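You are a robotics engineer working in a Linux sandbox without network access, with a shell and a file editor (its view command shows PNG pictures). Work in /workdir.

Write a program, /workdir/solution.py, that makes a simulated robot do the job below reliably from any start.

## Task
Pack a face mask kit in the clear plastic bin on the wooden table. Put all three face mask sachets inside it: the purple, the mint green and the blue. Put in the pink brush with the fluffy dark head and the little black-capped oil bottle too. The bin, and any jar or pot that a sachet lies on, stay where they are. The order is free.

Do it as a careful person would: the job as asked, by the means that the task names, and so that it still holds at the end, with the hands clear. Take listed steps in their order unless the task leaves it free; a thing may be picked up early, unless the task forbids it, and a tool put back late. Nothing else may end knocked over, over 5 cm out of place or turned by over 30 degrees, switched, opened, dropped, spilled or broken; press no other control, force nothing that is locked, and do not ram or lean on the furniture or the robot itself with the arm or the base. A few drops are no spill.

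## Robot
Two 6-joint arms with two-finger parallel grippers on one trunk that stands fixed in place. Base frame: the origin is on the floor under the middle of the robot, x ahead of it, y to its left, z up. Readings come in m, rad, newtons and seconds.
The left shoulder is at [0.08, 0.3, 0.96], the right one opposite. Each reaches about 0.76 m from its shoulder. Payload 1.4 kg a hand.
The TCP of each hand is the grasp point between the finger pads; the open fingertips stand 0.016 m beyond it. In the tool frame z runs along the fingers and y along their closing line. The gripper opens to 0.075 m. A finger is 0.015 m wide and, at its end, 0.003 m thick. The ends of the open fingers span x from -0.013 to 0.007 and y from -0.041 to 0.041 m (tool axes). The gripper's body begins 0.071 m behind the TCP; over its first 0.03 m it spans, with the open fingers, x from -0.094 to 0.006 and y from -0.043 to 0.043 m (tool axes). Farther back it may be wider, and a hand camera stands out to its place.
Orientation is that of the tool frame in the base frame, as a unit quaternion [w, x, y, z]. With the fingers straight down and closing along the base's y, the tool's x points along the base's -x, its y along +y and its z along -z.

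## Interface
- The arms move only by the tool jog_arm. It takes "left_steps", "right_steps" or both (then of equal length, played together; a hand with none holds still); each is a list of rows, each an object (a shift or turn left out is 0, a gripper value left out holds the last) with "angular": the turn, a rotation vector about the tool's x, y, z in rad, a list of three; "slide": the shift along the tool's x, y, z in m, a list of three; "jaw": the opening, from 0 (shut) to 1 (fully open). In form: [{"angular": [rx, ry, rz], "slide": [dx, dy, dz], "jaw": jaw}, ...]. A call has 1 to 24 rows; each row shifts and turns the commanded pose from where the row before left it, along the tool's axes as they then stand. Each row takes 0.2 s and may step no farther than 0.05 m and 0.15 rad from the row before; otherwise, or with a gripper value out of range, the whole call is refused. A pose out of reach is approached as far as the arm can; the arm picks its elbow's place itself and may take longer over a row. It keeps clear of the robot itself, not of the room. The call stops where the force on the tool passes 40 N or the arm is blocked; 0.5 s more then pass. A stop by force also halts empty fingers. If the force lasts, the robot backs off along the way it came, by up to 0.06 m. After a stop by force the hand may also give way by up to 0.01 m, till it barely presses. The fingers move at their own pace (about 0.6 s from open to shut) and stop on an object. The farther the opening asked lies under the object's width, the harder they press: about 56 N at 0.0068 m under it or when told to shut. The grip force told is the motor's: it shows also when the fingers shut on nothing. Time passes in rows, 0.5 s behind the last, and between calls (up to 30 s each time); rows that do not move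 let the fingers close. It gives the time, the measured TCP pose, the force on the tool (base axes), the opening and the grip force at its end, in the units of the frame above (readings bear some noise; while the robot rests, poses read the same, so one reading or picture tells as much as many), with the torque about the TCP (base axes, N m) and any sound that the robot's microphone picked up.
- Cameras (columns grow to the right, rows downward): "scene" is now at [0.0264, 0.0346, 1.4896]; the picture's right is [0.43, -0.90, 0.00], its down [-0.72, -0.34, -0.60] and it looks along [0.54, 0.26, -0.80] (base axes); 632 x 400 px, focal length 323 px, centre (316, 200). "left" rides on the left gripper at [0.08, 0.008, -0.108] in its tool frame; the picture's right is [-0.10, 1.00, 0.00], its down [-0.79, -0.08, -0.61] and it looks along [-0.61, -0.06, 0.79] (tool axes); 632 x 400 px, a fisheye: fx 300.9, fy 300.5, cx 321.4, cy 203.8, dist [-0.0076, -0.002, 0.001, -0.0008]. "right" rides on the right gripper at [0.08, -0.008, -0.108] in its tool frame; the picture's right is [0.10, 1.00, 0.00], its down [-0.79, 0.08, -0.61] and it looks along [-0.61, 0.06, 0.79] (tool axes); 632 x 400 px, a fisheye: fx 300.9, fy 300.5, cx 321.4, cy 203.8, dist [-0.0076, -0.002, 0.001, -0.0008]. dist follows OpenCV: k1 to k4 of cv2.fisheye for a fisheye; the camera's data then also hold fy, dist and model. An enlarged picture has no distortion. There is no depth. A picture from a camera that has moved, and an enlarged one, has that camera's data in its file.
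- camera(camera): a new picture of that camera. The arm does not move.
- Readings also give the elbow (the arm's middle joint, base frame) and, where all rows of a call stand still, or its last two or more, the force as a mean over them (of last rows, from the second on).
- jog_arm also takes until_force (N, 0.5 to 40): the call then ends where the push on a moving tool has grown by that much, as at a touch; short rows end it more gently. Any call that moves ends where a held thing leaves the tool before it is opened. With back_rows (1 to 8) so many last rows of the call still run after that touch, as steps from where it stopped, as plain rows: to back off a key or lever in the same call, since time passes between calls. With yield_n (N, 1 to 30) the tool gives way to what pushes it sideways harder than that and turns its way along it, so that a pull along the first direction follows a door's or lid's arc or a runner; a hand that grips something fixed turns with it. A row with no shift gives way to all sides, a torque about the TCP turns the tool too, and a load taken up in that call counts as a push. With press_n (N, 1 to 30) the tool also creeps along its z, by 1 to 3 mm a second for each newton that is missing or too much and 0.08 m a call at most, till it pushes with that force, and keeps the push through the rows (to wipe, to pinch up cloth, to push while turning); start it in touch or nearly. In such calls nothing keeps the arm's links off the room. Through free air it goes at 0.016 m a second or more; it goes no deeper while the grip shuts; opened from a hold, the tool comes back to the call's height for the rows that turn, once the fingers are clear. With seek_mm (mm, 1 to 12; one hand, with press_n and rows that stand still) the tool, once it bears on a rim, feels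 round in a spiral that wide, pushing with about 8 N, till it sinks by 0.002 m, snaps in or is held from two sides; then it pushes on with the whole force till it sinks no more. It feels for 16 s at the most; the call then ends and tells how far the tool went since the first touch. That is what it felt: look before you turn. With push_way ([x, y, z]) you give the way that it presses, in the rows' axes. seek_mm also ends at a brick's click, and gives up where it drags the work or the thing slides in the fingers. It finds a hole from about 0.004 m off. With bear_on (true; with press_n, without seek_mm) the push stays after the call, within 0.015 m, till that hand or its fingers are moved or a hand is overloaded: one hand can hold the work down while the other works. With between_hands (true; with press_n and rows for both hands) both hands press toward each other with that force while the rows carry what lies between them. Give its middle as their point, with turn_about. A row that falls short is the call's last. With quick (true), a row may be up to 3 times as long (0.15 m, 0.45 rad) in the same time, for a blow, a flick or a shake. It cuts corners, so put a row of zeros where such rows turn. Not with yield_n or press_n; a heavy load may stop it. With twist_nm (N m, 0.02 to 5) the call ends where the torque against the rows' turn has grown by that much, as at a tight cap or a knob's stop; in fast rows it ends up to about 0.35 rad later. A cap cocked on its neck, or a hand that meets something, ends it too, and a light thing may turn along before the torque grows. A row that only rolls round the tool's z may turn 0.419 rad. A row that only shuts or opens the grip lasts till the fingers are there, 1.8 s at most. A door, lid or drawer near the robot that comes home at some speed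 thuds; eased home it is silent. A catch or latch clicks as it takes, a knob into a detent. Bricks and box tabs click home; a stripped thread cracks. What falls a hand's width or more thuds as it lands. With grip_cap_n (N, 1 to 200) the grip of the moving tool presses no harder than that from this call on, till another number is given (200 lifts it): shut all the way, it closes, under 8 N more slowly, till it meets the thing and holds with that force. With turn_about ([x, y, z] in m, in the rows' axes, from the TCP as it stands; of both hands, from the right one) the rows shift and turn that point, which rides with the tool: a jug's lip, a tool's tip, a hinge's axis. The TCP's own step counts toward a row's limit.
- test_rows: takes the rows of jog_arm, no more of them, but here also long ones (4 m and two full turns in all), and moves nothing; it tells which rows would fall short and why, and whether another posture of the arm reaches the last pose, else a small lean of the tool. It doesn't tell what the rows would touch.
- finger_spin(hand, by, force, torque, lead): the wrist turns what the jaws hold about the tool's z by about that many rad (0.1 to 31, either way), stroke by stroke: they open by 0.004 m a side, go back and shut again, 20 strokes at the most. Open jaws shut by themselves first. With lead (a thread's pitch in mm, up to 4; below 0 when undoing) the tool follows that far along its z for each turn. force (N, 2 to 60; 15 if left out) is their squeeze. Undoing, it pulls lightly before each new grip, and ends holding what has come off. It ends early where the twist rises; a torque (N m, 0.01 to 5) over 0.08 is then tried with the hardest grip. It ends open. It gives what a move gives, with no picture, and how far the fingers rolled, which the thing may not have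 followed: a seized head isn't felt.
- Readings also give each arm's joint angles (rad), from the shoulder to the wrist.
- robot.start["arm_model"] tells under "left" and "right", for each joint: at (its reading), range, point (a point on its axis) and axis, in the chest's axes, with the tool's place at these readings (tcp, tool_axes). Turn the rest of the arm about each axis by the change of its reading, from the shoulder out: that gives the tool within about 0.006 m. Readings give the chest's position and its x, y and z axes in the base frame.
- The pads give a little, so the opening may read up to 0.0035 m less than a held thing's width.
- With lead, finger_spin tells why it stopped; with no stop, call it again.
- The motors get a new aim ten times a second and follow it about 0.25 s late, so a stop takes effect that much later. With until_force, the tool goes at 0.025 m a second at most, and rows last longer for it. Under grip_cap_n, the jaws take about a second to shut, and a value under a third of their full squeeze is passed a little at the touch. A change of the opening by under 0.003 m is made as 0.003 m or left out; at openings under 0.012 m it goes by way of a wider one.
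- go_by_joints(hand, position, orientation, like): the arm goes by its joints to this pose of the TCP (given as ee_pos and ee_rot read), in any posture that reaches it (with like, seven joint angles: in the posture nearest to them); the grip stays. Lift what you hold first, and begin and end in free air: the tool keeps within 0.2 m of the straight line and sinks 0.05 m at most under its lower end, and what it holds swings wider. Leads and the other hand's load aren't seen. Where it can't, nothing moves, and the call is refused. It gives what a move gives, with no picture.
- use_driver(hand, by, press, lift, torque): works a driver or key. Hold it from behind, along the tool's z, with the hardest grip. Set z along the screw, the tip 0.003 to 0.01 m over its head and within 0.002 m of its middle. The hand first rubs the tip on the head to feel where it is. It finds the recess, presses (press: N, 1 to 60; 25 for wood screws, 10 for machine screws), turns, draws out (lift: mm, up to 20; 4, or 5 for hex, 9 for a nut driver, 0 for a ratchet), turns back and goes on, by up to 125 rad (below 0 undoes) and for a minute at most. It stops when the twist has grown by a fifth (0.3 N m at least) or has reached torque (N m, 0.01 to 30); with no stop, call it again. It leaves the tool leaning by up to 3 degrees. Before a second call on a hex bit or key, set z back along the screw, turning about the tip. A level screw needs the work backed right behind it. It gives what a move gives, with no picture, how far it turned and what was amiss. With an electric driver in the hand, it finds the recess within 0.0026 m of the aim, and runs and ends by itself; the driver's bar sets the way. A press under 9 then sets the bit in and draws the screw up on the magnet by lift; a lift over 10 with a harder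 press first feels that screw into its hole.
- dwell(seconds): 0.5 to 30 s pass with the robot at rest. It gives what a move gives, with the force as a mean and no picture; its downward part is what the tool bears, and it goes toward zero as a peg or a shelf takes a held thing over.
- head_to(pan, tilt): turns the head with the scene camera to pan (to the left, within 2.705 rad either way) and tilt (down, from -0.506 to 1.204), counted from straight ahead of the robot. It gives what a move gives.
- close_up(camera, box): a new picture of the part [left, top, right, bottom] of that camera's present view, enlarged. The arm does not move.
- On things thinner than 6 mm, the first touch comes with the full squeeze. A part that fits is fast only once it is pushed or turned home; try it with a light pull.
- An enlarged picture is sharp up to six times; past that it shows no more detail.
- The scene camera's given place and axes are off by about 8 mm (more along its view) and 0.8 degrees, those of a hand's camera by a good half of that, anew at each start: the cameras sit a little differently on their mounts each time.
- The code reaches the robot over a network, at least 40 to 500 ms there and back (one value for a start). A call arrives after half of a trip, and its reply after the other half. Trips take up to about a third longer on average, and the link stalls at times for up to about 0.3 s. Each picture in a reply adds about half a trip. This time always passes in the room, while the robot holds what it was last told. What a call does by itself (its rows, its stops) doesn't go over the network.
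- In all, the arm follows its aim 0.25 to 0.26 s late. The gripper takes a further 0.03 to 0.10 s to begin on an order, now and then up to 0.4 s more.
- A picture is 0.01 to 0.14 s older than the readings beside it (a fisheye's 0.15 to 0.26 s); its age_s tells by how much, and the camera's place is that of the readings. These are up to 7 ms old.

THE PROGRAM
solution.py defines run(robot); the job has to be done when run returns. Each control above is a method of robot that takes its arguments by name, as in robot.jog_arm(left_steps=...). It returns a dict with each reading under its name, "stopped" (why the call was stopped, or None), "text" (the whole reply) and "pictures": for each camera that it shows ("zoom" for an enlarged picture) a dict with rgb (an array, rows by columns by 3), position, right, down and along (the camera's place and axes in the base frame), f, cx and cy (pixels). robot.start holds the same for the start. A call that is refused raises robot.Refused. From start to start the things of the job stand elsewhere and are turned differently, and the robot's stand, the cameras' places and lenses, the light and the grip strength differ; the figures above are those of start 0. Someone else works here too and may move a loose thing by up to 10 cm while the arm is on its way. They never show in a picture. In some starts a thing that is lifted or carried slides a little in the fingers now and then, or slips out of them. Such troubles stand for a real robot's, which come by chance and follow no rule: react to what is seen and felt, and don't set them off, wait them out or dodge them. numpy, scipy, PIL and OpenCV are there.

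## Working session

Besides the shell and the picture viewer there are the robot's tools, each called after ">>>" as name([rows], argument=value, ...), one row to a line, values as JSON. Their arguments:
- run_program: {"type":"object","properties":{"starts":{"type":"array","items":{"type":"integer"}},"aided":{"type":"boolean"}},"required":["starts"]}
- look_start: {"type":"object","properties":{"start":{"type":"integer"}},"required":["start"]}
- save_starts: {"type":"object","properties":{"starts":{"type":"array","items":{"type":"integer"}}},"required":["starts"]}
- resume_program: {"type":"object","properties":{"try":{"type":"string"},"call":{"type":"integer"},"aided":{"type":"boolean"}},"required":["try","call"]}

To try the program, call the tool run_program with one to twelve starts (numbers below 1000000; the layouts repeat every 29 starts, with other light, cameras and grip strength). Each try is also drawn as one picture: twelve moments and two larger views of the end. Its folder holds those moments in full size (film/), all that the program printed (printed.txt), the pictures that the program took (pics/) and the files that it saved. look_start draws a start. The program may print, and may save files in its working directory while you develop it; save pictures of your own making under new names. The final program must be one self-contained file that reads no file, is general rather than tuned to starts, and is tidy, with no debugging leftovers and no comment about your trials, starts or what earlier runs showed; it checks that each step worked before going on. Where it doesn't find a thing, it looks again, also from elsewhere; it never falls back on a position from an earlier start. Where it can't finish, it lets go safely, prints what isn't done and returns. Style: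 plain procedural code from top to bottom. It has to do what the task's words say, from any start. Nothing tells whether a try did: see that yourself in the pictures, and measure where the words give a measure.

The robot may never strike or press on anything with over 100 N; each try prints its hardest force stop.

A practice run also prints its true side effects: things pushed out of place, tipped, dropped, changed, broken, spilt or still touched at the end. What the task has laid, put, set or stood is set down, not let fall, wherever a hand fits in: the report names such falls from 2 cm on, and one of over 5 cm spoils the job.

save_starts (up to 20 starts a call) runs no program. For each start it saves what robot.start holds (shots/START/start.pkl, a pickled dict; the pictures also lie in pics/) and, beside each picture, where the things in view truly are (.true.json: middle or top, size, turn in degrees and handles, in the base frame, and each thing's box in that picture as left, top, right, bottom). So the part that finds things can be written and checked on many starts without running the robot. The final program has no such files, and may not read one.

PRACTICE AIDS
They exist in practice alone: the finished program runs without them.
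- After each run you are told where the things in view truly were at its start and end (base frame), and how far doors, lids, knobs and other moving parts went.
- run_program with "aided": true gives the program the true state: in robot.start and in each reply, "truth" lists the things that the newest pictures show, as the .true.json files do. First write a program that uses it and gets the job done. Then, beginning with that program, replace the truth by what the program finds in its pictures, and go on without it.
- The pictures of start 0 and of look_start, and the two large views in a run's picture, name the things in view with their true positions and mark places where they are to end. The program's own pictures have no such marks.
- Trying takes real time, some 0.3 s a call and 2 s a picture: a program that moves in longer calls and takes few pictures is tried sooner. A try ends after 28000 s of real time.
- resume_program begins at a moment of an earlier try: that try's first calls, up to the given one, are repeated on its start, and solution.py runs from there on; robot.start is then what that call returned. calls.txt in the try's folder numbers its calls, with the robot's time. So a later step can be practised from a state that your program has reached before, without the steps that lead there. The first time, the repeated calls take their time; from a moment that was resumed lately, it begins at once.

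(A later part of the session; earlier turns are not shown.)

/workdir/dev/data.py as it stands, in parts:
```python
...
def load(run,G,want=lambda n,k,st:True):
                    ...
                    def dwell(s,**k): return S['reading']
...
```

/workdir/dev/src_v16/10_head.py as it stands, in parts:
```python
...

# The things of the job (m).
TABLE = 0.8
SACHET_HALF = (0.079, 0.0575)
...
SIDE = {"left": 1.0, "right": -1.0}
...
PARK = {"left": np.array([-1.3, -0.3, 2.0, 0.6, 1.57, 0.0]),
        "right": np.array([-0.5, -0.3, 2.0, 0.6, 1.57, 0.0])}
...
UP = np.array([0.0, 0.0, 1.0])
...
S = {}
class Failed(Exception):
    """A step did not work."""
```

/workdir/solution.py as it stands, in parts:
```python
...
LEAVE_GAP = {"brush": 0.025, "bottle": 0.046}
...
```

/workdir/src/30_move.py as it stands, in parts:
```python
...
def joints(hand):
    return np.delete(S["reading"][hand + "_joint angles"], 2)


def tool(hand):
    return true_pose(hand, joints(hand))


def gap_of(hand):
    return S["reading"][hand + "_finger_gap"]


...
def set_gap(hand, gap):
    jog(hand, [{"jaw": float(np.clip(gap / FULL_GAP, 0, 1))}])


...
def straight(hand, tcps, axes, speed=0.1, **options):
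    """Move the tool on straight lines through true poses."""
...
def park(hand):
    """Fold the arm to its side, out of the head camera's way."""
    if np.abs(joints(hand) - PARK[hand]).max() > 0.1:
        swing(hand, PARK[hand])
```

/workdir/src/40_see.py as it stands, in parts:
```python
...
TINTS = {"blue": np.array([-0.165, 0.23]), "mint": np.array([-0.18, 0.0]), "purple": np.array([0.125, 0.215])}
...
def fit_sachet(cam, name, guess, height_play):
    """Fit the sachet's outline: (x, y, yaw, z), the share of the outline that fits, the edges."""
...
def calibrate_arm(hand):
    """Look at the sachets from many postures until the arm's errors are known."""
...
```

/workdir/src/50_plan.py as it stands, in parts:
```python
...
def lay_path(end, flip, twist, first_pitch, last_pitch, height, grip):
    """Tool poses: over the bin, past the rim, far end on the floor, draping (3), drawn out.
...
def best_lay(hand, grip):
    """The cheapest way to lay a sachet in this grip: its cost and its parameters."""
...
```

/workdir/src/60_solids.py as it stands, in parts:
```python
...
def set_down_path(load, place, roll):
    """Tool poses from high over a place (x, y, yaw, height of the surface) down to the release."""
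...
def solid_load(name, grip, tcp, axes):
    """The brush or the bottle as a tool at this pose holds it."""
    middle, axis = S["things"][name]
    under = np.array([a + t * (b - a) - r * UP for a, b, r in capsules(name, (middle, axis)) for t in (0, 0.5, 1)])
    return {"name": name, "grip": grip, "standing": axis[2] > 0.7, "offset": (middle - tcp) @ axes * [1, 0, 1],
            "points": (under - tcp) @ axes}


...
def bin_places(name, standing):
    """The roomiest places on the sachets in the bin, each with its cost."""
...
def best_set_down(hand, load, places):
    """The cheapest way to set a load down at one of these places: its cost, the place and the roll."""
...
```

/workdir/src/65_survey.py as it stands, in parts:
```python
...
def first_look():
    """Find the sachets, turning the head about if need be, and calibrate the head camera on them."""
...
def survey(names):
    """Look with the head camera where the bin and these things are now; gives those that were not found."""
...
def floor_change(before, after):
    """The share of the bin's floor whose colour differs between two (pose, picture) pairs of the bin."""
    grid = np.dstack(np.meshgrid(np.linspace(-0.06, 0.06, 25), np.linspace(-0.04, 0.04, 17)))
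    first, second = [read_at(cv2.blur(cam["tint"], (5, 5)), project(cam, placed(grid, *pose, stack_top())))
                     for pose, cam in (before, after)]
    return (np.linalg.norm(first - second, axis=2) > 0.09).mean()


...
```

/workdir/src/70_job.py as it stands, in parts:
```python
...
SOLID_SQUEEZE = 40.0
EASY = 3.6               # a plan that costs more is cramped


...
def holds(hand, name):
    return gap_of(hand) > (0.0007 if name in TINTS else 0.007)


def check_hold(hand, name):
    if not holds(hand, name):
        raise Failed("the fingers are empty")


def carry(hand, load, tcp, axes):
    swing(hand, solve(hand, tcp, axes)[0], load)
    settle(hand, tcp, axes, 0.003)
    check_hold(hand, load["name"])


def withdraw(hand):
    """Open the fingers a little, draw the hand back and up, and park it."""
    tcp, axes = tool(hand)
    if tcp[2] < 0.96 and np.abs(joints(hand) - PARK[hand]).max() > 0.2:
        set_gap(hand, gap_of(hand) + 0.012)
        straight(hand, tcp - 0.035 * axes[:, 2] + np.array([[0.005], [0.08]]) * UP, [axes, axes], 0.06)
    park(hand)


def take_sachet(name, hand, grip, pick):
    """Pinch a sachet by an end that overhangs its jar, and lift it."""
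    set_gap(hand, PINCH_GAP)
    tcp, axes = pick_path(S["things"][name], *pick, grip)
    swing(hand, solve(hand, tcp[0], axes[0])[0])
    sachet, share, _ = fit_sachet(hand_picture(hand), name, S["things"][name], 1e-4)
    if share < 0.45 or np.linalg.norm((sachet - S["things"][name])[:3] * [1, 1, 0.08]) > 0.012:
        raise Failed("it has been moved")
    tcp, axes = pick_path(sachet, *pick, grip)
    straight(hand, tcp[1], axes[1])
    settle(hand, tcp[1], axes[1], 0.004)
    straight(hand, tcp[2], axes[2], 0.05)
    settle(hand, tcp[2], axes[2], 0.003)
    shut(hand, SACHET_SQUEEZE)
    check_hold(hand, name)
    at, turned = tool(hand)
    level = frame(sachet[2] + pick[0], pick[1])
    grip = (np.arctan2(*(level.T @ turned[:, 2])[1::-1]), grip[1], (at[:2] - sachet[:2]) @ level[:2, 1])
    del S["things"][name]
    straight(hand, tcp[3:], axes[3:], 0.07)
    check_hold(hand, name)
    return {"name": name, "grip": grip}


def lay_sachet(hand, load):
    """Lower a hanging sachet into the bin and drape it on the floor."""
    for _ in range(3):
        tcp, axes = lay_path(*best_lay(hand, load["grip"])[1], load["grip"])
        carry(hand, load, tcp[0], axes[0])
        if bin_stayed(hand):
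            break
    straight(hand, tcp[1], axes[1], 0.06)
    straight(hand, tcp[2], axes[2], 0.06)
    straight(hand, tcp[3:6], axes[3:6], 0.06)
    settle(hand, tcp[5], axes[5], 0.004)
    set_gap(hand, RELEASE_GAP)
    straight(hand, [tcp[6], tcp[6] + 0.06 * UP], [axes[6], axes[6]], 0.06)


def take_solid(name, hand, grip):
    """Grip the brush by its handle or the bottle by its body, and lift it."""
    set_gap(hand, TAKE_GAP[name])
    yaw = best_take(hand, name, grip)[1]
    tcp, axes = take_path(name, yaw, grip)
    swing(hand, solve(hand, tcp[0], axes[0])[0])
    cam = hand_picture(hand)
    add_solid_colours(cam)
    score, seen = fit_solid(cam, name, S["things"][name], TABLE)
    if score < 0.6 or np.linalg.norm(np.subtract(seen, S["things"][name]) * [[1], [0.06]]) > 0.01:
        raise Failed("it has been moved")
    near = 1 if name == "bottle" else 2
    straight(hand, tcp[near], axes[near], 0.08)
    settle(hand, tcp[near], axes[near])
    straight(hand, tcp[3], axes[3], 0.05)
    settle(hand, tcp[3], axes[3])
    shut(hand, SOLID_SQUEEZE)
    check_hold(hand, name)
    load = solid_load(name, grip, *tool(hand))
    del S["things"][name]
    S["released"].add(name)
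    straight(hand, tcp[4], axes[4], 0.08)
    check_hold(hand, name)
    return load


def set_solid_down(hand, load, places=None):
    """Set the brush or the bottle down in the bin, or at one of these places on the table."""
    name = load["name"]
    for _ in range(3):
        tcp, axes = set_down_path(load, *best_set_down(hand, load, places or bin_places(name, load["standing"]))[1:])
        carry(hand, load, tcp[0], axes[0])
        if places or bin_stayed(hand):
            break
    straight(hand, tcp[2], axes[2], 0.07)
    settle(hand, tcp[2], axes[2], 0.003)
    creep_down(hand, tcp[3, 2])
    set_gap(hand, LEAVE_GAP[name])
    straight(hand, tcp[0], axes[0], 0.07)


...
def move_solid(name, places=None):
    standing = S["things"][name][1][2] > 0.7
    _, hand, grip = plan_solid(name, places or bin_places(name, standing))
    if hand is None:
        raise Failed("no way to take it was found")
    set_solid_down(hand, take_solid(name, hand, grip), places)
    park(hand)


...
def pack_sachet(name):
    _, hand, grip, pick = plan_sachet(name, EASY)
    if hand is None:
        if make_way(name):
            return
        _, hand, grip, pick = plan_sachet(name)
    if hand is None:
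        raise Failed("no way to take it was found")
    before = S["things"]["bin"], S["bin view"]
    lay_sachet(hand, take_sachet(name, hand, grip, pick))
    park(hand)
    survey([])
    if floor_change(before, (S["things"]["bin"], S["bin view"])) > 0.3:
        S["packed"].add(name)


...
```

```bash
cd /workdir && cat src/45_solids_see.py src/65_survey.py
```

```text
# ---------------------------------------------------------------- seeing the brush and the bottle

def marks(lengths, radius, first, last, count):
    """Points (along, sideways, towards the camera) on arcs round an axis; angles in degrees."""
    angles = np.radians(np.linspace(first, last, count))
    return np.array([[s, radius * np.sin(a), radius * np.cos(a)] for s in lengths for a in angles])


HANDLE, TUFT, LABEL = np.linspace(-0.072, 0.0, 10), np.linspace(0.054, 0.076, 4), np.linspace(-0.032, -0.004, 5)
# For each thing: a colour, its weight, points that have it and points that have not.
TEMPLATES = {
    "brush": [("pink", 0.5, marks(HANDLE, 0.007, -35, 35, 3), marks(HANDLE, 0.0105, -90, 90, 2)),
              ("pink", 0.2, marks([-0.083, -0.08, 0.002, 0.005], 0.002, 0, 0, 1),
               marks([-0.096, -0.093, 0.013, 0.016], 0.002, 0, 0, 1)),
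              ("tuft", 0.3, marks(TUFT, 0.012, -50, 50, 3), marks([0.02, 0.03, -0.11, -0.13], 0.008, -20, 20, 2))],
    "bottle": [("black", 0.65, np.vstack([marks([0.027], 0.009, -90, 90, 7), marks([0.039], 0.009, 0, 330, 12)]),
                np.vstack([marks([0.021], 0.0155, -90, 90, 7), marks([0.044], 0.0155, 90, 270, 7)])),
               ("label", 0.35, marks(LABEL, 0.016, -50, 50, 5), marks(LABEL, 0.021, -90, 90, 2))]}


def add_solid_colours(cam):
    """Give a picture maps, from 0 to 1, of the colours of the brush and the bottle."""
    small = cv2.resize(np.clip(cam["light"], 0, 255).astype(np.uint8), None, fx=0.25, fy=0.25,
                       interpolation=cv2.INTER_AREA)
    around = cv2.medianBlur(cv2.dilate(small, np.ones((5, 5), np.uint8)), 31)
    light = cam["light"] / (cv2.resize(around, cam["light"].shape[::-1]).astype(np.float32) + 1)
    red, blue = cam["tint"][..., 0], cam["tint"][..., 1]

    def ramp(value, low, high):
        return np.clip((value - low) / (high - low), 0, 1).astype(np.float32)

    cam["pink"] = ramp(red, 0.19, 0.27) * ramp(red, 0.6, 0.5) * ramp(np.abs(blue - PINK[1]), 0.24, 0.14) \
        * ramp(light, 0.3, 0.45)
    cam["tuft"] = ramp(light, 0.62, 0.45) * ramp(red, 0.0, 0.1) * ramp(blue, -0.35, -0.2)
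    cam["black"] = ramp(light, 0.56, 0.4) * ramp(red, 0.2, 0.1)
    cam["label"] = ramp(blue, -0.2, -0.08) * np.maximum(ramp(light, 0.45, 0.7), ramp(blue, 0.15, 0.3))


def likeness(cam, name, middles, axes):
    """From about 0 to 1: how well the picture shows the brush or the bottle at each of these poses."""
    side = np.cross(axes, middles - cam["position"]) + 1e-9
    side /= np.linalg.norm(side, axis=1, keepdims=True)
    frames = np.stack([axes, side, np.cross(axes, side)], 1)
    score = 0
    for colour, weight, *groups in TEMPLATES[name]:
        for sign, points in zip((1, -1), groups):
            pixels = project(cam, middles[:, None] + points @ frames)
            seen = read_at(cam["free"], pixels) > 0
            values = np.where(seen, read_at(cam[colour], pixels), 0.5)
            score = score + sign * weight * np.average(values, 1, np.where(seen, 1.0, 0.4))
    return score


def resting(name, x, y, yaw, rest, standing):
    """Middles and axes of the brush or the bottle as it rests on a surface."""
    if standing:
        return np.stack([x, y, 0 * x + rest + BOTTLE_HEIGHT / 2], -1), 0 * heading(yaw) + UP
    height, slope = (0.01, 0.065) if name == "brush" else (BOTTLE_RADIUS, 0.0)
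    return np.stack([x, y, 0 * x + rest + height], -1), heading(yaw) + slope * UP


def fit_solid(cam, name, guess, rest):
    """Fit the brush or the bottle near a guess (middle, axis): its likeness and its pose."""
    middle, axis = guess
    standing = axis[2] > 0.7
    pose = np.array([middle[0], middle[1], np.arctan2(axis[1], axis[0])])
    steps = np.array(list(itertools.product(range(-4, 5), range(-4, 5), [0] if standing else range(-3, 4))), float)
    for size in (0.003, 0.001):
        trials = pose + steps * [size, size, 15 * size]
        score = likeness(cam, name, *resting(name, *trials.T, rest, standing))
        pose = trials[score > score.max() - 0.02].mean(0)
    return score.max(), resting(name, *pose, rest, standing)


def solid_guesses(cam, name):
    """Poses in which a pink patch could be the brush's handle, or a black one the bottle's cap."""
    mask = opened(cam["pink" if name == "brush" else "black"] * cam["free"] > 0.5, 2)
    for pixels in blobs(cv2.morphologyEx(mask, cv2.MORPH_CLOSE, np.ones((5, 5))), 30):
        points = on_plane(cam, pixels, TABLE + 0.012)
        x, y, _ = points.mean(0)
        axis = np.linalg.svd(points - points.mean(0), full_matrices=False)[2][0]
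        length = np.ptp(points @ axis)
        if name == "brush" and 0.03 < length < 0.2:
            yaw = np.repeat(np.arctan2(axis[1], axis[0]) + np.array([0, np.pi]), 17)
            out = np.tile(np.linspace(0.0, 0.08, 17), 2)
            yield resting(name, x + out * np.cos(yaw), y + out * np.sin(yaw), yaw, TABLE, False)
        elif name == "bottle" and 0.015 < length < 0.08:
            yaw = np.radians(np.arange(0, 360, 10))
            yield resting(name, x - 0.0325 * np.cos(yaw), y - 0.0325 * np.sin(yaw), yaw, TABLE, False)
            cap = on_plane(cam, pixels.mean(0)[None], TABLE + 0.074)
            yield resting(name, cap[:, 0], cap[:, 1], yaw[:1], TABLE, True)


def on_wood(cam, point):
    """Whether the table's top shows round a point."""
    ring = project(cam, np.r_[point[:2], TABLE] + 0.04 * heading(np.linspace(0, 2 * np.pi, 24)))
    return (np.linalg.norm(read_at(cam["tint"], ring) - WOOD, axis=1) < 0.17).mean() > 0.3


def see_on_table(cam, name):
    """The best sighting of the brush or the bottle on the table: its likeness and its pose."""
    add_solid_colours(cam)
    sightings = [(0.0, None)]
    for middles, axes in solid_guesses(cam, name):
        score = likeness(cam, name, middles, axes)
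        best = score.argmax()
        if score[best] > 0.25 and in_reach(middles[best]) and on_wood(cam, middles[best]):
            sightings.append(fit_solid(cam, name, (middles[best], axes[best]), TABLE))
    return max(sightings, key=lambda sighting: sighting[0])


def see_in_bin(cam, name):
    """The best sighting of the brush or the bottle in the bin: its likeness and its pose."""
    add_solid_colours(cam)
    half = 0.04 if name == "brush" else 0.085
    grid = np.dstack(np.meshgrid(np.arange(-half, half, 0.004), np.arange(-0.06, 0.06, 0.004))).reshape(-1, 2)
    x, y, _ = placed(grid, *S["things"]["bin"], 0).T
    ways = [(yaw, False) for yaw in np.radians(range(0, 360, 6))] + [(0.0, True)] * (name == "bottle")
    sightings = []
    for yaw, standing in ways:
        middles, axes = resting(name, x, y, 0 * x + yaw, stack_top(), standing)
        score = likeness(cam, name, middles, axes)
        sightings.append((score.max(), (middles[score.argmax()], axes[score.argmax()])))
    return fit_solid(cam, name, max(sightings, key=lambda sighting: sighting[0])[1], stack_top())


# ---------------------------------------------------------------- looking for the things

LOOKOUTS = ([0.5, 0.18], [0.52, 0.5], [0.52, -0.2], [0.35, 0.15], [0.75, 0.2])


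def in_bin(point, margin=0.0):
    return rect_distance(*local(point, *S["things"]["bin"]), *BIN_RIM) < margin


def first_look():
    """Find the sachets, turning the head about if need be, and calibrate the head camera on them."""
    sightings = {}
    for spot in LOOKOUTS:
        aim_head(np.r_[spot, TABLE])
        view = S["view"]
        for name in TINTS:
            found = None if name in sightings else find_sachet(name, view, raw=True)
            if found:
                sightings[name] = found
        if len(sightings) == len(TINTS):
            break
    if not sightings:
        raise Failed("no sachet was found")
    calibrate_head(sightings)


def place_sachet(name, view):
    """Note where a sachet lies in this view, and on what."""
    if name in S["things"]:
        pose, share, _ = fit_sachet(view, name, S["things"][name], 1e-4)
        if share > 0.6 and np.linalg.norm((pose - S["things"][name])[:2]) < 0.005:
            return True
    found = find_sachet(name, view)
    if found is None:
        return False
    rough, close, _ = found
    height = min(SACHET_HEIGHTS + (TABLE + SACHET_THICK / 2,), key=lambda z: abs(z - rough[3]))
    x, y, _ = on_plane(close, project(close, rough[[0, 1, 3]]), height)
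    S["things"][name] = pose = fit_sachet(close, name, np.array([x, y, rough[2], height]), 1e-4)[0]
    support = S["things"].get(name + " support")
    if pose[3] > TABLE + 0.02 and (support is None or np.linalg.norm(support[:2] - pose[:2]) > 0.03):
        S["things"][name + " support"] = pose[[0, 1, 3]] - 0.003 * UP
    return True


def place_solid(name, view):
    """Note where the brush or the bottle is, on the table or in the bin."""
    score, pose = see_on_table(view, name)
    if 0.5 < score < 0.88:
        score, pose = see_on_table(zoom(pose[0], 0.12), name)
    if score > 0.75 and not in_bin(pose[0]):
        S["things"][name] = pose
        S["packed"].discard(name)
        return True
    if name in S["released"]:
        score, pose = see_in_bin(S["bin view"], name)
        if score > 0.55:
            S["things"][name] = pose
            S["packed"].add(name)
    return name in S["packed"]


def place_bin(view):
    """Note where the bin is, and keep a close picture of it."""
    found = measure_bin(S["things"]["bin"]) if "bin" in S["things"] else None
    found = found or find_bin(view)
    if found:
        S["things"]["bin"], S["bin view"] = found
    return bool(found)


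def survey(names):
    """Look with the head camera where the bin and these things are now; gives those that were not found."""
    missing = ["bin"] + list(names)
    for i, spot in enumerate(LOOKOUTS):
        if i or S.get("turned"):
            aim_head(np.r_[spot, TABLE])
        S["turned"] = i > 0
        view = zoom(np.r_[spot, TABLE], 0.28)
        if i == 0:
            S["table view"] = view
        if "bin" in missing and not place_bin(view):
            continue
        missing = [name for name in missing if name != "bin"
                   and not (place_sachet if name in TINTS else place_solid)(name, view)]
        if not missing:
            break
    if "bin" in missing:
        raise Failed("the bin was not found")
    for name in missing:
        S["things"].pop(name, None)
    return missing


def floor_change(before, after):
    """The share of the bin's floor whose colour differs between two (pose, picture) pairs of the bin."""
    grid = np.dstack(np.meshgrid(np.linspace(-0.06, 0.06, 25), np.linspace(-0.04, 0.04, 17)))
    first, second = [read_at(cv2.blur(cam["tint"], (5, 5)), project(cam, placed(grid, *pose, stack_top())))
                     for pose, cam in (before, after)]
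    return (np.linalg.norm(first - second, axis=2) > 0.09).mean()


def bin_stayed(hand):
    """With a hand over the bin, check that the bin is where it was; else note its new place."""
    known = S["things"]["bin"]
    found = measure_bin(known)
    if not found:
        pose, sides = search_bin(hand_picture(hand), known, 0.12, known[2] + np.radians(np.arange(-30, 31, 3)))
        if np.linalg.norm((pose - known) * [1, 1, 0.15]) < 0.011:
            return True
        found = measure_bin(pose) or find_bin(zoom(np.r_[known[:2], TABLE], 0.28))
    if not found:
        raise Failed("the bin is out of sight")
    S["things"]["bin"] = found[0]
    return np.linalg.norm((found[0] - known) * [1, 1, 0.15]) < 0.004
```

```bash
cd /workdir && cat src/50_plan.py src/60_solids.py dev/wrap.py exp.sh
```

```text
# ---------------------------------------------------------------- planning for sachets

PINCH_DEPTH = 0.015      # from the sachet's edge to the TCP
PINCH_GAP = 0.034
RELEASE_GAP = 0.016
FREE_LENGTH = 2 * SACHET_HALF[0] - PINCH_DEPTH
DROOP = 0.6


def pinch_axes(skew, sign):
    """Tool axes in the frame (along, across, face) of the sachet's held end."""
    z = heading(skew)
    return np.column_stack([np.cross(sign * UP, z), sign * UP, z])


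def hanging(pitch):
    """Points (ahead, up) along a sachet that hangs from a pinch of this pitch."""
    t = (np.arange(8) + 0.5) / 8
    angle = pitch + (np.pi / 2 - pitch) * DROOP * (1 - (1 - t) ** 3)
    return np.cumsum(np.column_stack([np.cos(angle), -np.sin(angle)]), 0) * FREE_LENGTH / 8


def pick_path(sachet, end, pitch, grip):
    """Tool poses: above, before the edge, at the pinch, peeling off, lifted."""
    skew, sign, offset = grip
    level = frame(sachet[2] + end)
    axes = frame(sachet[2] + end, pitch) @ pinch_axes(skew, sign)
    pinch = np.array([sachet[0], sachet[1], sachet[3]]) + level @ [PINCH_DEPTH - SACHET_HALF[0], offset, 0.002]
    back = -0.05 * level @ heading(skew / 2)
    lifted = 0.018 * level[:, 0] + (0.035 - hanging(pitch)[-1, 1]) * UP
    tcp = pinch + np.array([back + 0.085 * UP, back, 0 * back, 0.006 * level[:, 0] + 0.05 * UP, lifted])
    return tcp, np.array([axes] * len(tcp))


def lay_path(end, flip, twist, first_pitch, last_pitch, height, grip):
    """Tool poses: over the bin, past the rim, far end on the floor, draping (3), drawn out.

    The hanging end passes the rim twisted, which leaves it more room at both sides.
    """
    skew, sign, offset = grip
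    x, y, yaw = S["things"]["bin"]
    floor = BIN_FLOOR + 0.004 * (len(S["packed"]) + 0.5)
    tip = hanging(first_pitch)[-1]
    first = np.array([0.066 - tip[0], floor - tip[1]])
    last = np.array([-0.052 + 0.5 * (height - 0.035), floor + height])
    steps = [(0.035, twist, -tip[0], z - tip[1], first_pitch) for z in (BIN_TOP + 0.035, BIN_TOP - 0.022)]
    for t in (0.0, 1 / 3, 2 / 3, 1.0):
        u, z = first + (last - first) * [np.sin(t * np.pi / 2), t]
        steps.append((0.0, 0.0, u, z, first_pitch + (last_pitch - first_pitch) * t))
    steps.append((0.0, 0.0, last[0] - 0.006, last[1] + 0.06, last_pitch))
    held = np.diag([1.0, flip, flip]) @ pinch_axes(skew, sign)
    tcp = [[x, y, 0] + pivot * heading(yaw + end) + frame(yaw + end + turn) @ [u, flip * offset, z]
           for pivot, turn, u, z, _ in steps]
    return np.array(tcp), np.array([frame(yaw + end + turn, pitch) @ held for _, turn, _, _, pitch in steps])


def best_lay(hand, grip):
    """The cheapest way to lay a sachet in this grip: its cost and its parameters."""
    def cheapest(ways, part):
        tcp, axes = map(np.array, zip(*[lay_path(*way, grip) for way in ways]))
        cost = tightness(*rate(hand, tcp[:, part], axes[:, part], RELEASE_GAP, skip=S["packed"]))
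        cost += [1.5 * (flip < 0) + 0.5 * (abs(twist) < 0.6) + 0.3 * (first < 0.7) + 0.3 * abs(last - 1.15)
                 + 40 * (height - 0.032) for _, flip, twist, first, last, height in ways]
        return [(cost[i], ways[i]) for i in np.argsort(cost)]

    drapes = cheapest(list(itertools.product((0, np.pi), (1, -1), [0.75], np.radians([35, 55]),
                                             np.radians([55, 66, 77]), (0.032, 0.044, 0.056))), slice(2, None))
    return cheapest([(*way[:2], twist, *way[3:]) for _, way in drapes[:10] for twist in (-0.75, 0.75, -0.45, 0.45)],
                    slice(None))[0]


def plan_sachet(name, limit=np.inf):
    """The hand, the grip and the way of picking with which a sachet is best taken and laid."""
    sachet = S["things"][name]
    grips = list(itertools.product(np.radians([-45, -30, -15, 0, 15, 30, 45]), (1, -1),
                                   (-0.03, -0.015, 0.0, 0.015, 0.03)))
    picks = list(itertools.product((0, np.pi), np.radians([13, 19, 25, 31, 37, 43])))
    tcp, axes = map(np.array, zip(*[pick_path(sachet, *pick, grip) for grip in grips for pick in picks]))
    effort = np.array([(skew / 0.7) ** 2 + 0.5 * (offset / 0.03) ** 2 + 1.2 * ((pitch - 0.22) / 0.4) ** 2
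                       for skew, _, offset in grips for _, pitch in picks])
    options = []
    for hand in SIDE:
        room, margin = rate(hand, tcp, axes, PINCH_GAP, skip=(name, name + " support"))
        cost = (tightness(room, margin) + effort).reshape(len(grips), -1)
        options += [(row.min(), hand, grip, picks[row.argmin()]) for grip, row in zip(grips, cost)]
    best = (limit, None, None, None)
    for cost, hand, grip, pick in sorted(options, key=lambda option: option[0]):
        if cost + 0.4 >= best[0]:
            break
        best = min(best, (cost + best_lay(hand, grip)[0], hand, grip, pick), key=lambda option: option[0])
    return best


# ---------------------------------------------------------------- planning for the brush and the bottle

TAKE_GAP = {"brush": 0.04, "bottle": 0.062}
LEAVE_GAP = {"brush": 0.025, "bottle": 0.046}
CARRY = 0.125
TIP_ROOM = 0.008         # between the fingertips and the sachets, which crumple when they are pressed


def top_grip(yaw, lean, sign):
    """Tool axes that point down, lean towards a heading and close across it."""
    z = heading(yaw) * np.sin(lean) - UP * np.cos(lean)
    y = sign * heading(yaw + np.pi / 2)
    return np.column_stack([np.cross(y, z), y, z])


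def tip_depth(axes, gap):
    """How far the lowest corner of the fingertips lies below the TCP."""
    corners = np.array(list(itertools.product((-0.01, 0.007), (-gap / 2 - 0.003, gap / 2 + 0.003), (0.016,))))
    return -(corners @ axes[2]).min()


def take_path(name, yaw, grip):
    """Tool poses: far from the thing, nearer (2), at the grip, lifted."""
    lean, sign, shift = grip
    axes = top_grip(yaw, lean, sign)
    tcp = S["things"][name][0] + shift * heading(yaw)
    tcp[2] = max(tcp[2], TABLE + tip_depth(axes, TAKE_GAP[name]) + 0.0015)
    tcp = np.array([tcp - back * axes[:, 2] for back in (0.12, 0.06, 0.025, 0.0)] + [tcp + CARRY * UP])
    return tcp, np.array([axes] * len(tcp))


def set_down_path(load, place, roll):
    """Tool poses from high over a place (x, y, yaw, height of the surface) down to the release."""
    name, (x, y, yaw, rest) = load["name"], place
    axes = rot(roll * heading(yaw)) @ top_grip(yaw, *load["grip"][:2])
    tcp = resting(name, x, y, yaw, rest, load["standing"])[0] - axes @ load["offset"]
    tcp[2] = max(tcp[2] - 0.001, rest + tip_depth(axes, LEAVE_GAP[name]) + (TIP_ROOM if rest > TABLE else 0.002))
    tcp = tcp + np.array([[CARRY], [0.06], [0.02], [0.0]]) * UP
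    return tcp, np.array([axes] * len(tcp))


def solid_load(name, grip, tcp, axes):
    """The brush or the bottle as a tool at this pose holds it."""
    middle, axis = S["things"][name]
    under = np.array([a + t * (b - a) - r * UP for a, b, r in capsules(name, (middle, axis)) for t in (0, 0.5, 1)])
    return {"name": name, "grip": grip, "standing": axis[2] > 0.7, "offset": (middle - tcp) @ axes * [1, 0, 1],
            "points": (under - tcp) @ axes}


def elbow_room(name, places, standing):
    """How far the brush or the bottle would be from all other things at each of these places."""
    middles, axes = resting(name, *places[:, :3].T, places[0, 3], standing)
    return np.min([obstacle_distance(a + t * (b - a), (name,), floor=0.0) - r
                   for a, b, r in capsules(name, (middles, axes)) for t in (0, 0.25, 0.5, 0.75, 1)], 0)


def bin_places(name, standing):
    """The roomiest places on the sachets in the bin, each with its cost."""
    x, y, yaw = S["things"]["bin"]
    turns = [0.0] if standing else np.radians(np.arange(0, 180, 10))
    grid = np.array(list(itertools.product(np.linspace(-0.045, 0.045, 7), np.linspace(-0.03, 0.03, 5), turns)))
    places = np.column_stack([placed(grid, x, y, yaw, 0)[:, :2], yaw + grid[:, 2], np.full(len(grid), stack_top())])
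    room = elbow_room(name, places, standing)
    cost = 3 * np.clip(1 - room / 0.016, 0, None) ** 2 + 6 * np.abs(grid[:, 0]) + 6 * np.abs(grid[:, 1])
    turns = np.radians(np.arange(0, 360, 30 if standing else 180))
    return [(places[i] + [0, 0, turn, 0], cost[i]) for i in np.argsort(cost)[:5 if standing else 8] for turn in turns]


def best_take(hand, name, grip):
    """The cheapest heading in which this grip takes the thing: its cost and the heading."""
    axis = S["things"][name][1]
    standing = axis[2] > 0.7
    yaws = np.radians(np.arange(0, 360, 15)) if standing else [np.arctan2(axis[1], axis[0])]
    tcp, axes = map(np.array, zip(*[take_path(name, yaw, grip) for yaw in yaws]))
    cost = tightness(*rate(hand, tcp, axes, TAKE_GAP[name], (name,), tips_free=not standing))
    return cost.min(), yaws[cost.argmin()]


def best_set_down(hand, load, places):
    """The cheapest way to set a load down at one of these places: its cost, the place and the roll."""
    rolls = [0.0] if load["standing"] else [0.0, 0.25, -0.25, 0.5, -0.5]
    ways = [(place, roll, cost + 2 * abs(roll)) for place, cost in places for roll in rolls]
    tcp, axes = map(np.array, zip(*[set_down_path(load, place, roll) for place, roll, _ in ways]))
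    cost = tightness(*rate(hand, tcp, axes, LEAVE_GAP[load["name"]], (load["name"],), tips_free=not load["standing"]))
    cost += [way[2] for way in ways]
    return cost.min(), *ways[cost.argmin()][:2]


def plan_solid(name, places):
    """The hand and the grip (lean, sign, shift) with which the brush or the bottle best gets to a place."""
    standing = S["things"][name][1][2] > 0.7
    leans = np.radians([0, 15, 30, 42] if standing else [0, 15, -15, 28, -28, 40, -40])
    shifts = (0.0, -0.02, -0.04) if name == "brush" else (0.0,)
    best = (np.inf, None, None)
    for shift, lean, sign, hand in itertools.product(shifts, leans, (1, -1), SIDE):
        grip, cost = (lean, sign, shift), 1.5 * abs(lean) + 50 * abs(shift)
        if cost < best[0]:
            take_cost, yaw = best_take(hand, name, grip)
            cost += take_cost
        if cost < best[0]:
            tcp, axes = take_path(name, yaw, grip)
            cost += best_set_down(hand, solid_load(name, grip, tcp[3], axes[3]), places)[0]
        if cost < best[0]:
            best = (cost, hand, grip)
    return best




# ---- development only: log calls and truth
import pickle as _pickle, time as _time, traceback as _tb
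_LOG=[]
_out=open('log.txt','w')
def note(*a):
    _out.write(' '.join((np.array2string(v,precision=4,suppress_small=True,max_line_width=400) if isinstance(v,np.ndarray) else f'{v:.4g}' if isinstance(v,float) else str(v)) for v in a)+'\n'); _out.flush()
class _Spy:
    def __init__(s,r): s._r=r; s.start=r.start; s.Refused=r.Refused; s.n=0; s.last={}
    def __getattr__(s,k):
        f=getattr(s._r,k)
        def g(**kw):
            r=f(**kw); s.n+=1
            st=[fr.name for fr in _tb.extract_stack()[:-1]]; st=st[st.index('run')+1:] if 'run' in st else st
            _LOG.append((s.n,k,'>'.join(st[-5:]),{a:b for a,b in r.items() if a not in('pictures','text')}))
            ex=[l for l in r['text'].split('\n') if not l.startswith(('left_','right_','clock','chest','head','left joints','right joints','taken')) and 'times; it has' not in l]
            if ex or r['stopped']: note(f'#{s.n}',k,'>'.join(st[-4:]),r.get('clock'),r['stopped'],ex)
            return r
        return g
def _trace(name,show=lambda a,r:r):
    f=globals().get(name)
    if f is None: return
    def g(*a,**k):
        r=f(*a,**k); note(f'#{S["robot"].n}',name,[v for v in a if isinstance(v,str)],np.array2string(np.array(r),precision=4,suppress_small=True) if isinstance(r,(float,np.ndarray)) else _fmt(show(a,r))); return r
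    globals()[name]=g
def _fmt(v):
    if isinstance(v,(tuple,list)): return '('+', '.join(map(_fmt,v))+')'
    if isinstance(v,dict): return '{'+', '.join(f'{k}:{_fmt(x)}' for k,x in v.items() if k not in('points',))+'}'
    if isinstance(v,np.ndarray): return np.array2string(v,precision=4,suppress_small=True,max_line_width=400) if v.size<20 else '[..]'
    return f'{v:.4g}' if isinstance(v,float) else str(v)
_trace('fit_arm',lambda a,r:(r,))
_trace('fit_sachet',lambda a,r:r[:2])
for _n in ('search_bin','see_on_table','see_in_bin','best_lay_','plan_sachet','plan_solid','floor_change','bin_stayed','survey','make_way','overhang','held_pose','see_loose_sachet'): _trace(_n)
_trace('take_solid'); _trace('take_sachet')
def _finit(s,*a):
    Exception.__init__(s,*a); note(f'#{S["robot"].n} FAILED',*a,'in','>'.join([f.name for f in _tb.extract_stack()[:-1]][-4:]))
Failed.__init__=_finit
_run=run
def run(robot):
    spy=_Spy(robot); t=_time.process_time()
    try: _run(spy)
    except Exception: note(_tb.format_exc()); raise
    finally:
        note('cpu',_time.process_time()-t,'fix',_fmt(S.get('arm_fix')),_fmt(S.get('head_fix')))
        _pickle.dump((robot.start.get('truth'),_LOG,{k:v for k,v in S.items() if k in('arm_fix','head_fix','things','cast','packed')}),open('log.pkl','wb'))

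#!/bin/bash
# usage: exp.sh run_for_state experiment.py
cd /workdir; cat src/*.py > solution.py
python3 - "$1" >> solution.py <<'P'
import pickle,sys,numpy as np
St=pickle.load(open(f'runs/{sys.argv[1]}/log.pkl','rb'))[2]
np.set_printoptions(precision=8,floatmode='maxprec')
print('\nfrom numpy import array, float32\n_ST=',repr({k:St[k] for k in('arm_fix','head_fix','cast')}))
print('''
def restore(robot,things):
    S.clear()
    S.update(robot=robot, reading=robot.start, things=things, packed=[], calibrated=set(SIDE), views={h: [] for h in SIDE}, **_ST)
    S["reading"]=robot.dwell(seconds=0.5)
def report(hand,label=''):
    p,A=tool(hand)
    note(label,'tcp',p,'z',A[:,2],'x',A[:,0],'gap',gap_of(hand))
    for t in S["reading"].get('truth',[]):
        if ('sachet' in t['name'] or 'bin' in t['name']) and np.linalg.norm(np.array(t['centre'])-p)<0.14:
            note('     ',t['name'][-6:],t['centre'],t.get('corners',(t.get('yaw'),t.get('tilt'))),t.get('top_z'))
''')
P
cat "$2" dev/wrap.py >> solution.py; python3 -m py_compile solution.py
```

```bash
cd /workdir && cat > t21.py <<'E'
import pickle,glob,numpy as np,collections
G=collections.defaultdict(list)
for d in sorted(glob.glob('runs/01[67]_start*')):
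    try: tr,L,St=pickle.load(open(d+'/log.pkl','rb'))
    except Exception as e: continue
    for n,k,st,r in L:
        if 'carry' in st and k=='jog_arm':
            g=min(r['left_finger_gap'],r['right_finger_gap'])
            h='left' if r['left_grip_force']>r['right_grip_force'] else 'right'
            G[st.split('>')[0]+('S' if 'sachet' in st else 'o')].append((r[h+'_finger_gap'],r[h+'_grip_force']))
for k,v in G.items():
    v=np.array(v); print(k,len(v),np.unique(v[:,0].round(4)),v[:,1].min(),v[:,1].max())
E
python3 t21.py; cat runs/017_start1029/log.txt | cut -c1-220 | tail -50; ls runs/017_start1029 runs/017_start1029/pics | head -30
```

```text
lay_sachetS 13 [0.0018 0.0019 0.002 ] 5.1 9.1
carryo 34 [0.0018 0.0019 0.002  0.0123 0.013  0.0131 0.0133 0.0302 0.0304 0.031
 0.0311] 5.3 38.6
set_solid_downo 11 [0.0123 0.013  0.0131 0.0133 0.0302 0.0304 0.031  0.0311] 32.7 38.8
#170 search_bin [] ([0.6082 0.2188 1.4344], [0.6498 0.7753 0.9629 0.9634])
#170 bin_stayed ['left'] True
#178 search_bin [] ([0.6081 0.2184 1.4337], [0.9449 0.9791 0.99   0.9939])
#178 survey [] ()
#178 floor_change [] 1.
#180 search_bin [] ([0.6081 0.2184 1.435 ], [0.9425 0.9771 0.9929 0.9942])
#180 see_solid ['brush'] (0, None)
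#180 see_solid ['brush'] (0.7242, ([0.3515 0.5647 0.81  ], [ 0.1233 -0.9924  0.065 ]))
#181 see_solid ['brush'] (0.9923, ([0.3521 0.5647 0.81  ], [ 0.1554 -0.9879  0.065 ]))
#181 see_solid ['bottle'] (0.4177, ([0.6342 0.0033 0.8298], [-0.998   0.0636  0.    ]))
#181 see_solid ['bottle'] (0.9397, ([ 0.4045 -0.0752  0.8415], [0. 0. 1.]))
#182 see_solid ['bottle'] (0.9455, ([ 0.4042 -0.0755  0.8415], [0. 0. 1.]))
#182 survey [] ()
#182 plan_solid ['brush'] (1.971, left, (-0.2618, -1, 0))
#191 take_solid ['brush', 'left'] {name:brush, grip:(-0.2618, -1, 0), standing:False, offset:[ 0.0012 -0.      0.0068]}
#196 search_bin [] ([0.6067 0.1631 1.4039], [0.1772 0.2077 0.3129 0.4998])
#197 search_bin [] ([0.6077 0.2181 1.435 ], [0.8832 0.9343 0.9876 0.989 ])
#197 bin_stayed ['left'] True
#208 search_bin [] ([0.6079 0.2186 1.4394], [0.527  0.98   0.9824 0.9937])
#208 see_solid ['brush'] (0.9949, ([0.6247 0.2174 0.8238], [-0.2016  0.9795  0.065 ]))
#208 see_solid ['bottle'] (0.4009, ([0.6609 0.4271 0.8298], [ 0.4656 -0.885   0.    ]))
#208 see_solid ['bottle'] (0.9479, ([ 0.4048 -0.075   0.8415], [0. 0. 1.]))
#209 see_solid ['bottle'] (0.9459, ([ 0.4042 -0.0755  0.8415], [0. 0. 1.]))
#209 survey [] ()
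#211 search_bin [] ([0.6077 0.2186 1.4426], [0.5585 0.9756 0.9794 0.9905])
#211 see_solid ['brush'] (0.9868, ([0.625  0.2169 0.8238], [-0.1967  0.9805  0.065 ]))
#211 see_solid ['bottle'] (0.4183, ([0.6342 0.0031 0.8298], [-0.9989  0.0459  0.    ]))
#211 see_solid ['bottle'] (0.9422, ([ 0.4044 -0.0752  0.8415], [0. 0. 1.]))
#212 see_solid ['bottle'] (0.9511, ([ 0.4042 -0.0745  0.8415], [0. 0. 1.]))
#212 survey [] ()
#212 plan_solid ['bottle'] (1.28, left, (0.733, 1, 0))
#224 take_solid ['bottle', 'left'] {name:bottle, grip:(0.733, 1, 0), standing:True, offset:[ 0.0008  0.     -0.0014]}
#228 search_bin [] ([0.613  0.2198 1.4482], [-0.0229  0.3707  0.7608  0.9361])
#228 bin_stayed ['left'] True
#236 search_bin [] ([0.6073 0.2189 1.4276], [0.1905 0.9624 0.983  0.9873])
#236 see_solid ['brush'] (0.955, ([0.6092 0.2062 0.8238], [-0.3568  0.9342  0.065 ]))
#236 see_solid ['bottle'] (0.4403, ([0.5656 0.1455 0.8298], [ 0.9969 -0.0792  0.    ]))
#236 see_solid ['bottle'] (0.34, ([0.5049 0.4519 0.816 ], [0.9998 0.0183 0.    ]))
#239 see_solid ['bottle'] (0.4403, ([0.5656 0.1455 0.8298], [ 0.9969 -0.0792  0.    ]))
#239 see_solid ['bottle'] (0.4766, ([0.5746 0.1491 0.816 ], [0.9948 0.1017 0.    ]))
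#242 see_solid ['bottle'] (0.4403, ([0.5656 0.1455 0.8298], [ 0.9969 -0.0792  0.    ]))
#242 see_solid ['bottle'] (0.6381, ([0.5896 0.1716 0.816 ], [-1.      0.0045  0.    ]))
#243 see_solid ['bottle'] (0.3761, ([0.6057 0.2952 0.816 ], [-0.9937  0.1121  0.    ]))
#246 see_solid ['bottle'] (0.4403, ([0.5656 0.1455 0.8298], [ 0.9969 -0.0792  0.    ]))
#246 see_solid ['bottle'] (0.6236, ([0.2901 0.645  0.816 ], [-0.3683 -0.9297  0.    ]))
#247 see_solid ['bottle'] (0, None)
#250 see_solid ['bottle'] (0.4403, ([0.5656 0.1455 0.8298], [ 0.9969 -0.0792  0.    ]))
#250 see_solid ['bottle'] (0.3808, ([0.5515 0.4719 0.816 ], [-0.6112  0.7915  0.    ]))
#250 survey [] (bottle)
cpu 104.7 fix {left:[-0.0224 -0.0045 -0.002  -0.0334 -0.0788  0.0546 -0.016   0.0196 -0.0015 -0.001   0.0008 -0.0096 -0.0023  0.0135  0.0025], right:[ 0.0063  0.0026 -0.0067  0.0058  0.0015 -0.0667  0.0004  0.0144 -0.002
runs/017_start1029:
calls.txt
film
film.png
log.pkl
log.txt
pics
printed.txt
solution.py

runs/017_start1029/pics:
000_left.json
000_left.png
000_right.json
000_right.png
000_scene.json
000_scene.png
007_scene.json
007_scene.png
008_zoom.json
008_zoom.png
009_zoom.json
009_zoom.png
010_zoom.json
010_zoom.png
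011_zoom.json
011_zoom.png
012_zoom.json
012_zoom.png
014_zoom.json
```

```bash
cd /workdir && cp -r src dev/src_v19 && python3 - <<'E'
import re
p='src/70_job.py'; s=open(p).read()
s=s.replace('''EASY = 3.6               # a plan that costs more is cramped
''','''HELD_WIDTH = {"brush": (0.007, 0.02), "bottle": (0.015, 0.038), **dict.fromkeys(TINTS, (0.0007, 0.012))}
EASY = 3.6               # a plan that costs more is cramped
''')
s=s.replace('''    return gap_of(hand) > (0.0007 if name in TINTS else 0.007)
''','''    return HELD_WIDTH[name][0] < gap_of(hand) < HELD_WIDTH[name][1]
''')
s=s.replace('''    del S["things"][name]
    straight(hand, tcp[3:], axes[3:], 0.07)
    check_hold(hand, name)
    return {"name": name, "grip": grip}
''','''    return {"name": name, "grip": grip, "lift": (tcp[2:], axes[2:])}
''')
s=s.replace('''        tcp, axes = lay_path(*best_lay(hand, load["grip"])[1], load["grip"])
''','''        cost, way = best_lay(hand, load["grip"])
        if cost == np.inf:
            raise Failed("no way to lay it was found")
        tcp, axes = lay_path(*way, load["grip"])
''')
s=s.replace('''    load = solid_load(name, grip, *tool(hand))
    del S["things"][name]
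    S["released"].add(name)
    straight(hand, tcp[4], axes[4], 0.08)
    check_hold(hand, name)
    return load
''','''    return dict(solid_load(name, grip, *tool(hand)), lift=(tcp[3:], axes[3:]))
''')
s=s.replace('''        tcp, axes = set_down_path(load, *best_set_down(hand, load, places or bin_places(name, load["standing"]))[1:])
''','''        cost, *way = best_set_down(hand, load, places or bin_places(name, load["standing"]))
        if cost == np.inf:
            raise Failed("no way to set it down was found")
        tcp, axes = set_down_path(load, *way)
''')
s=s.replace('''    set_gap(hand, LEAVE_GAP[name])
    straight(hand, tcp[0], axes[0], 0.07)
''','''    check_hold(hand, name)
    set_gap(hand, LEAVE_GAP[name])
    straight(hand, tcp[0], axes[0], 0.07)


def deliver(hand, load, places=None):
    """Lift a load and bring it to its place. After a mishap, back away and try anew; in the end, put it back."""
    name, (tcp, axes) = load["name"], load["lift"]
    del S["things"][name]
    S["taken"][name] = S["things"]["bin"], S["bin view"]
    straight(hand, tcp[1:], axes[1:], 0.07)
    for _ in range(3):
        try:
            check_hold(hand, name)
            return lay_sachet(hand, load) if name in TINTS else set_solid_down(hand, load, places)
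        except Failed:
            S["reading"] = S["robot"].dwell(seconds=1.0)
            if not holds(hand, name):
                raise
        at, turned = tool(hand)
        straight(hand, at + max(tcp[-1, 2] - at[2], 0.02) * UP, turned, 0.06)
        carry(hand, load, tcp[-1], axes[-1])
        survey([])
    straight(hand, tcp[-2::-1], axes[-2::-1], 0.05)
    raise Failed("it could not be brought to its place")
''')
s=s.replace('''    set_solid_down(hand, take_solid(name, hand, grip), places)
    park(hand)
''','''    deliver(hand, take_solid(name, hand, grip), places)
''')
i=s.index('    before = S["things"]["bin"], S["bin view"]')
s=s[:i]+'''    deliver(hand, take_sachet(name, hand, grip, pick))


def prepare():
    """Fold the arms away, find the things, and calibrate the cameras and the arms."""
    for hand in SIDE:
        tcp, axes = tool(hand)
        straight(hand, tcp + 0.09 * UP, axes, 0.2)
        park(hand)
    first_look()
    survey(KIT)
    for hand in SIDE:
        calibrate_arm(hand)
        park(hand)


def pack_kit():
    """Look, pack the next thing that is not in the bin, and look again."""
    tries = dict.fromkeys(KIT, 0)
    while True:
        survey([name for name in KIT if name not in TINTS or name not in S["packed"]])
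        waiting = [name for name in KIT if name in S["things"] and name not in S["packed"] and tries[name] < 6]
        if not waiting:
            return
        name = waiting[0]
        tries[name] += 1
        try:
            (pack_sachet if name in TINTS else move_solid)(name)
        except Failed as failure:
            print(f"{KIT[name]}: {failure}")
        for hand in SIDE:
            withdraw(hand)


def run(robot):
    S.clear()
    S.update(robot=robot, reading=robot.start, things={}, taken={}, packed=set(), cast={}, head_fix=np.zeros(6),
             arm_fix={hand: np.zeros(15) for hand in SIDE}, views={hand: [] for hand in SIDE})
    try:
        prepare()
        pack_kit()
    except (Failed, robot.Refused) as failure:
        print(f"Stopped: {failure}")
        for hand in SIDE:
            withdraw(hand)
    left_out = [KIT[name] for name in KIT if name not in S["packed"]]
    print("Not in the bin: " + ", ".join(left_out) if left_out else "The kit is packed.")
'''
old=s[s.index('def withdraw(hand):'):s.index('def take_sachet')]
s=s.replace(old,'''def withdraw(hand):
    """Let go, draw the hand back and up, and park it."""
    for _ in range(3):
        try:
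            tcp, axes = tool(hand)
            if tcp[2] < 0.93 and np.abs(joints(hand) - PARK[hand]).max() > 0.2:
                set_gap(hand, gap_of(hand) + 0.012)
                straight(hand, tcp - 0.035 * axes[:, 2] + np.array([[0.005], [0.08]]) * UP, [axes, axes], 0.06)
            return park(hand)
        except Failed as failure:
            print(f"{hand} arm: {failure}")


''')
s=s.replace('''    deliver(hand, take_solid(name, hand, grip), places)
''','''    deliver(hand, take_solid(name, hand, grip), places)
    park(hand)
''')
s=s.replace('''    deliver(hand, take_sachet(name, hand, grip, pick))
''','''    deliver(hand, take_sachet(name, hand, grip, pick))
    park(hand)
''')
s=s.replace('''            print(f"{KIT[name]}: {failure}")
        for hand in SIDE:
            withdraw(hand)
''','''            print(f"{KIT[name]}: {failure}")
            for hand in SIDE:
                withdraw(hand)
''')
open(p,'w').write(s)

p='src/10_head.py'; s=open(p).read()
s=s.replace('''# The things of the job (m).
''','''# The things of the job, in the order of packing, and their measures (m).
KIT = {"blue": "blue sachet", "mint": "mint green sachet", "purple": "purple sachet",
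       "brush": "brush", "bottle": "oil bottle"}
''')
open(p,'w').write(s)

p='src/65_survey.py'; s=open(p).read()
s=s.replace('''    if name in S["things"]:
        pose, share, _ = fit_sachet(view, name, S["things"][name], 1e-4)''','''    if name in S["taken"] and floor_change(S["taken"].pop(name), (S["things"]["bin"], S["bin view"])) > 0.3:
        S["packed"].add(name)
        return True
    if name in S["things"]:
        pose, share, _ = fit_sachet(view, name, S["things"][name], 1e-4)''')
s=s.replace('if name in S["released"]:','if name in S["taken"]:')
open(p,'w').write(s)
E
grep -n "released" src/*.py; sed -i 's/packed=\[\], calibrated=set(SIDE),/packed=set(), taken={},/' exp.sh; sed -n 1,12p dev/wrap.py >/dev/null; ./build.sh
```

```text
1511 solution.py
```

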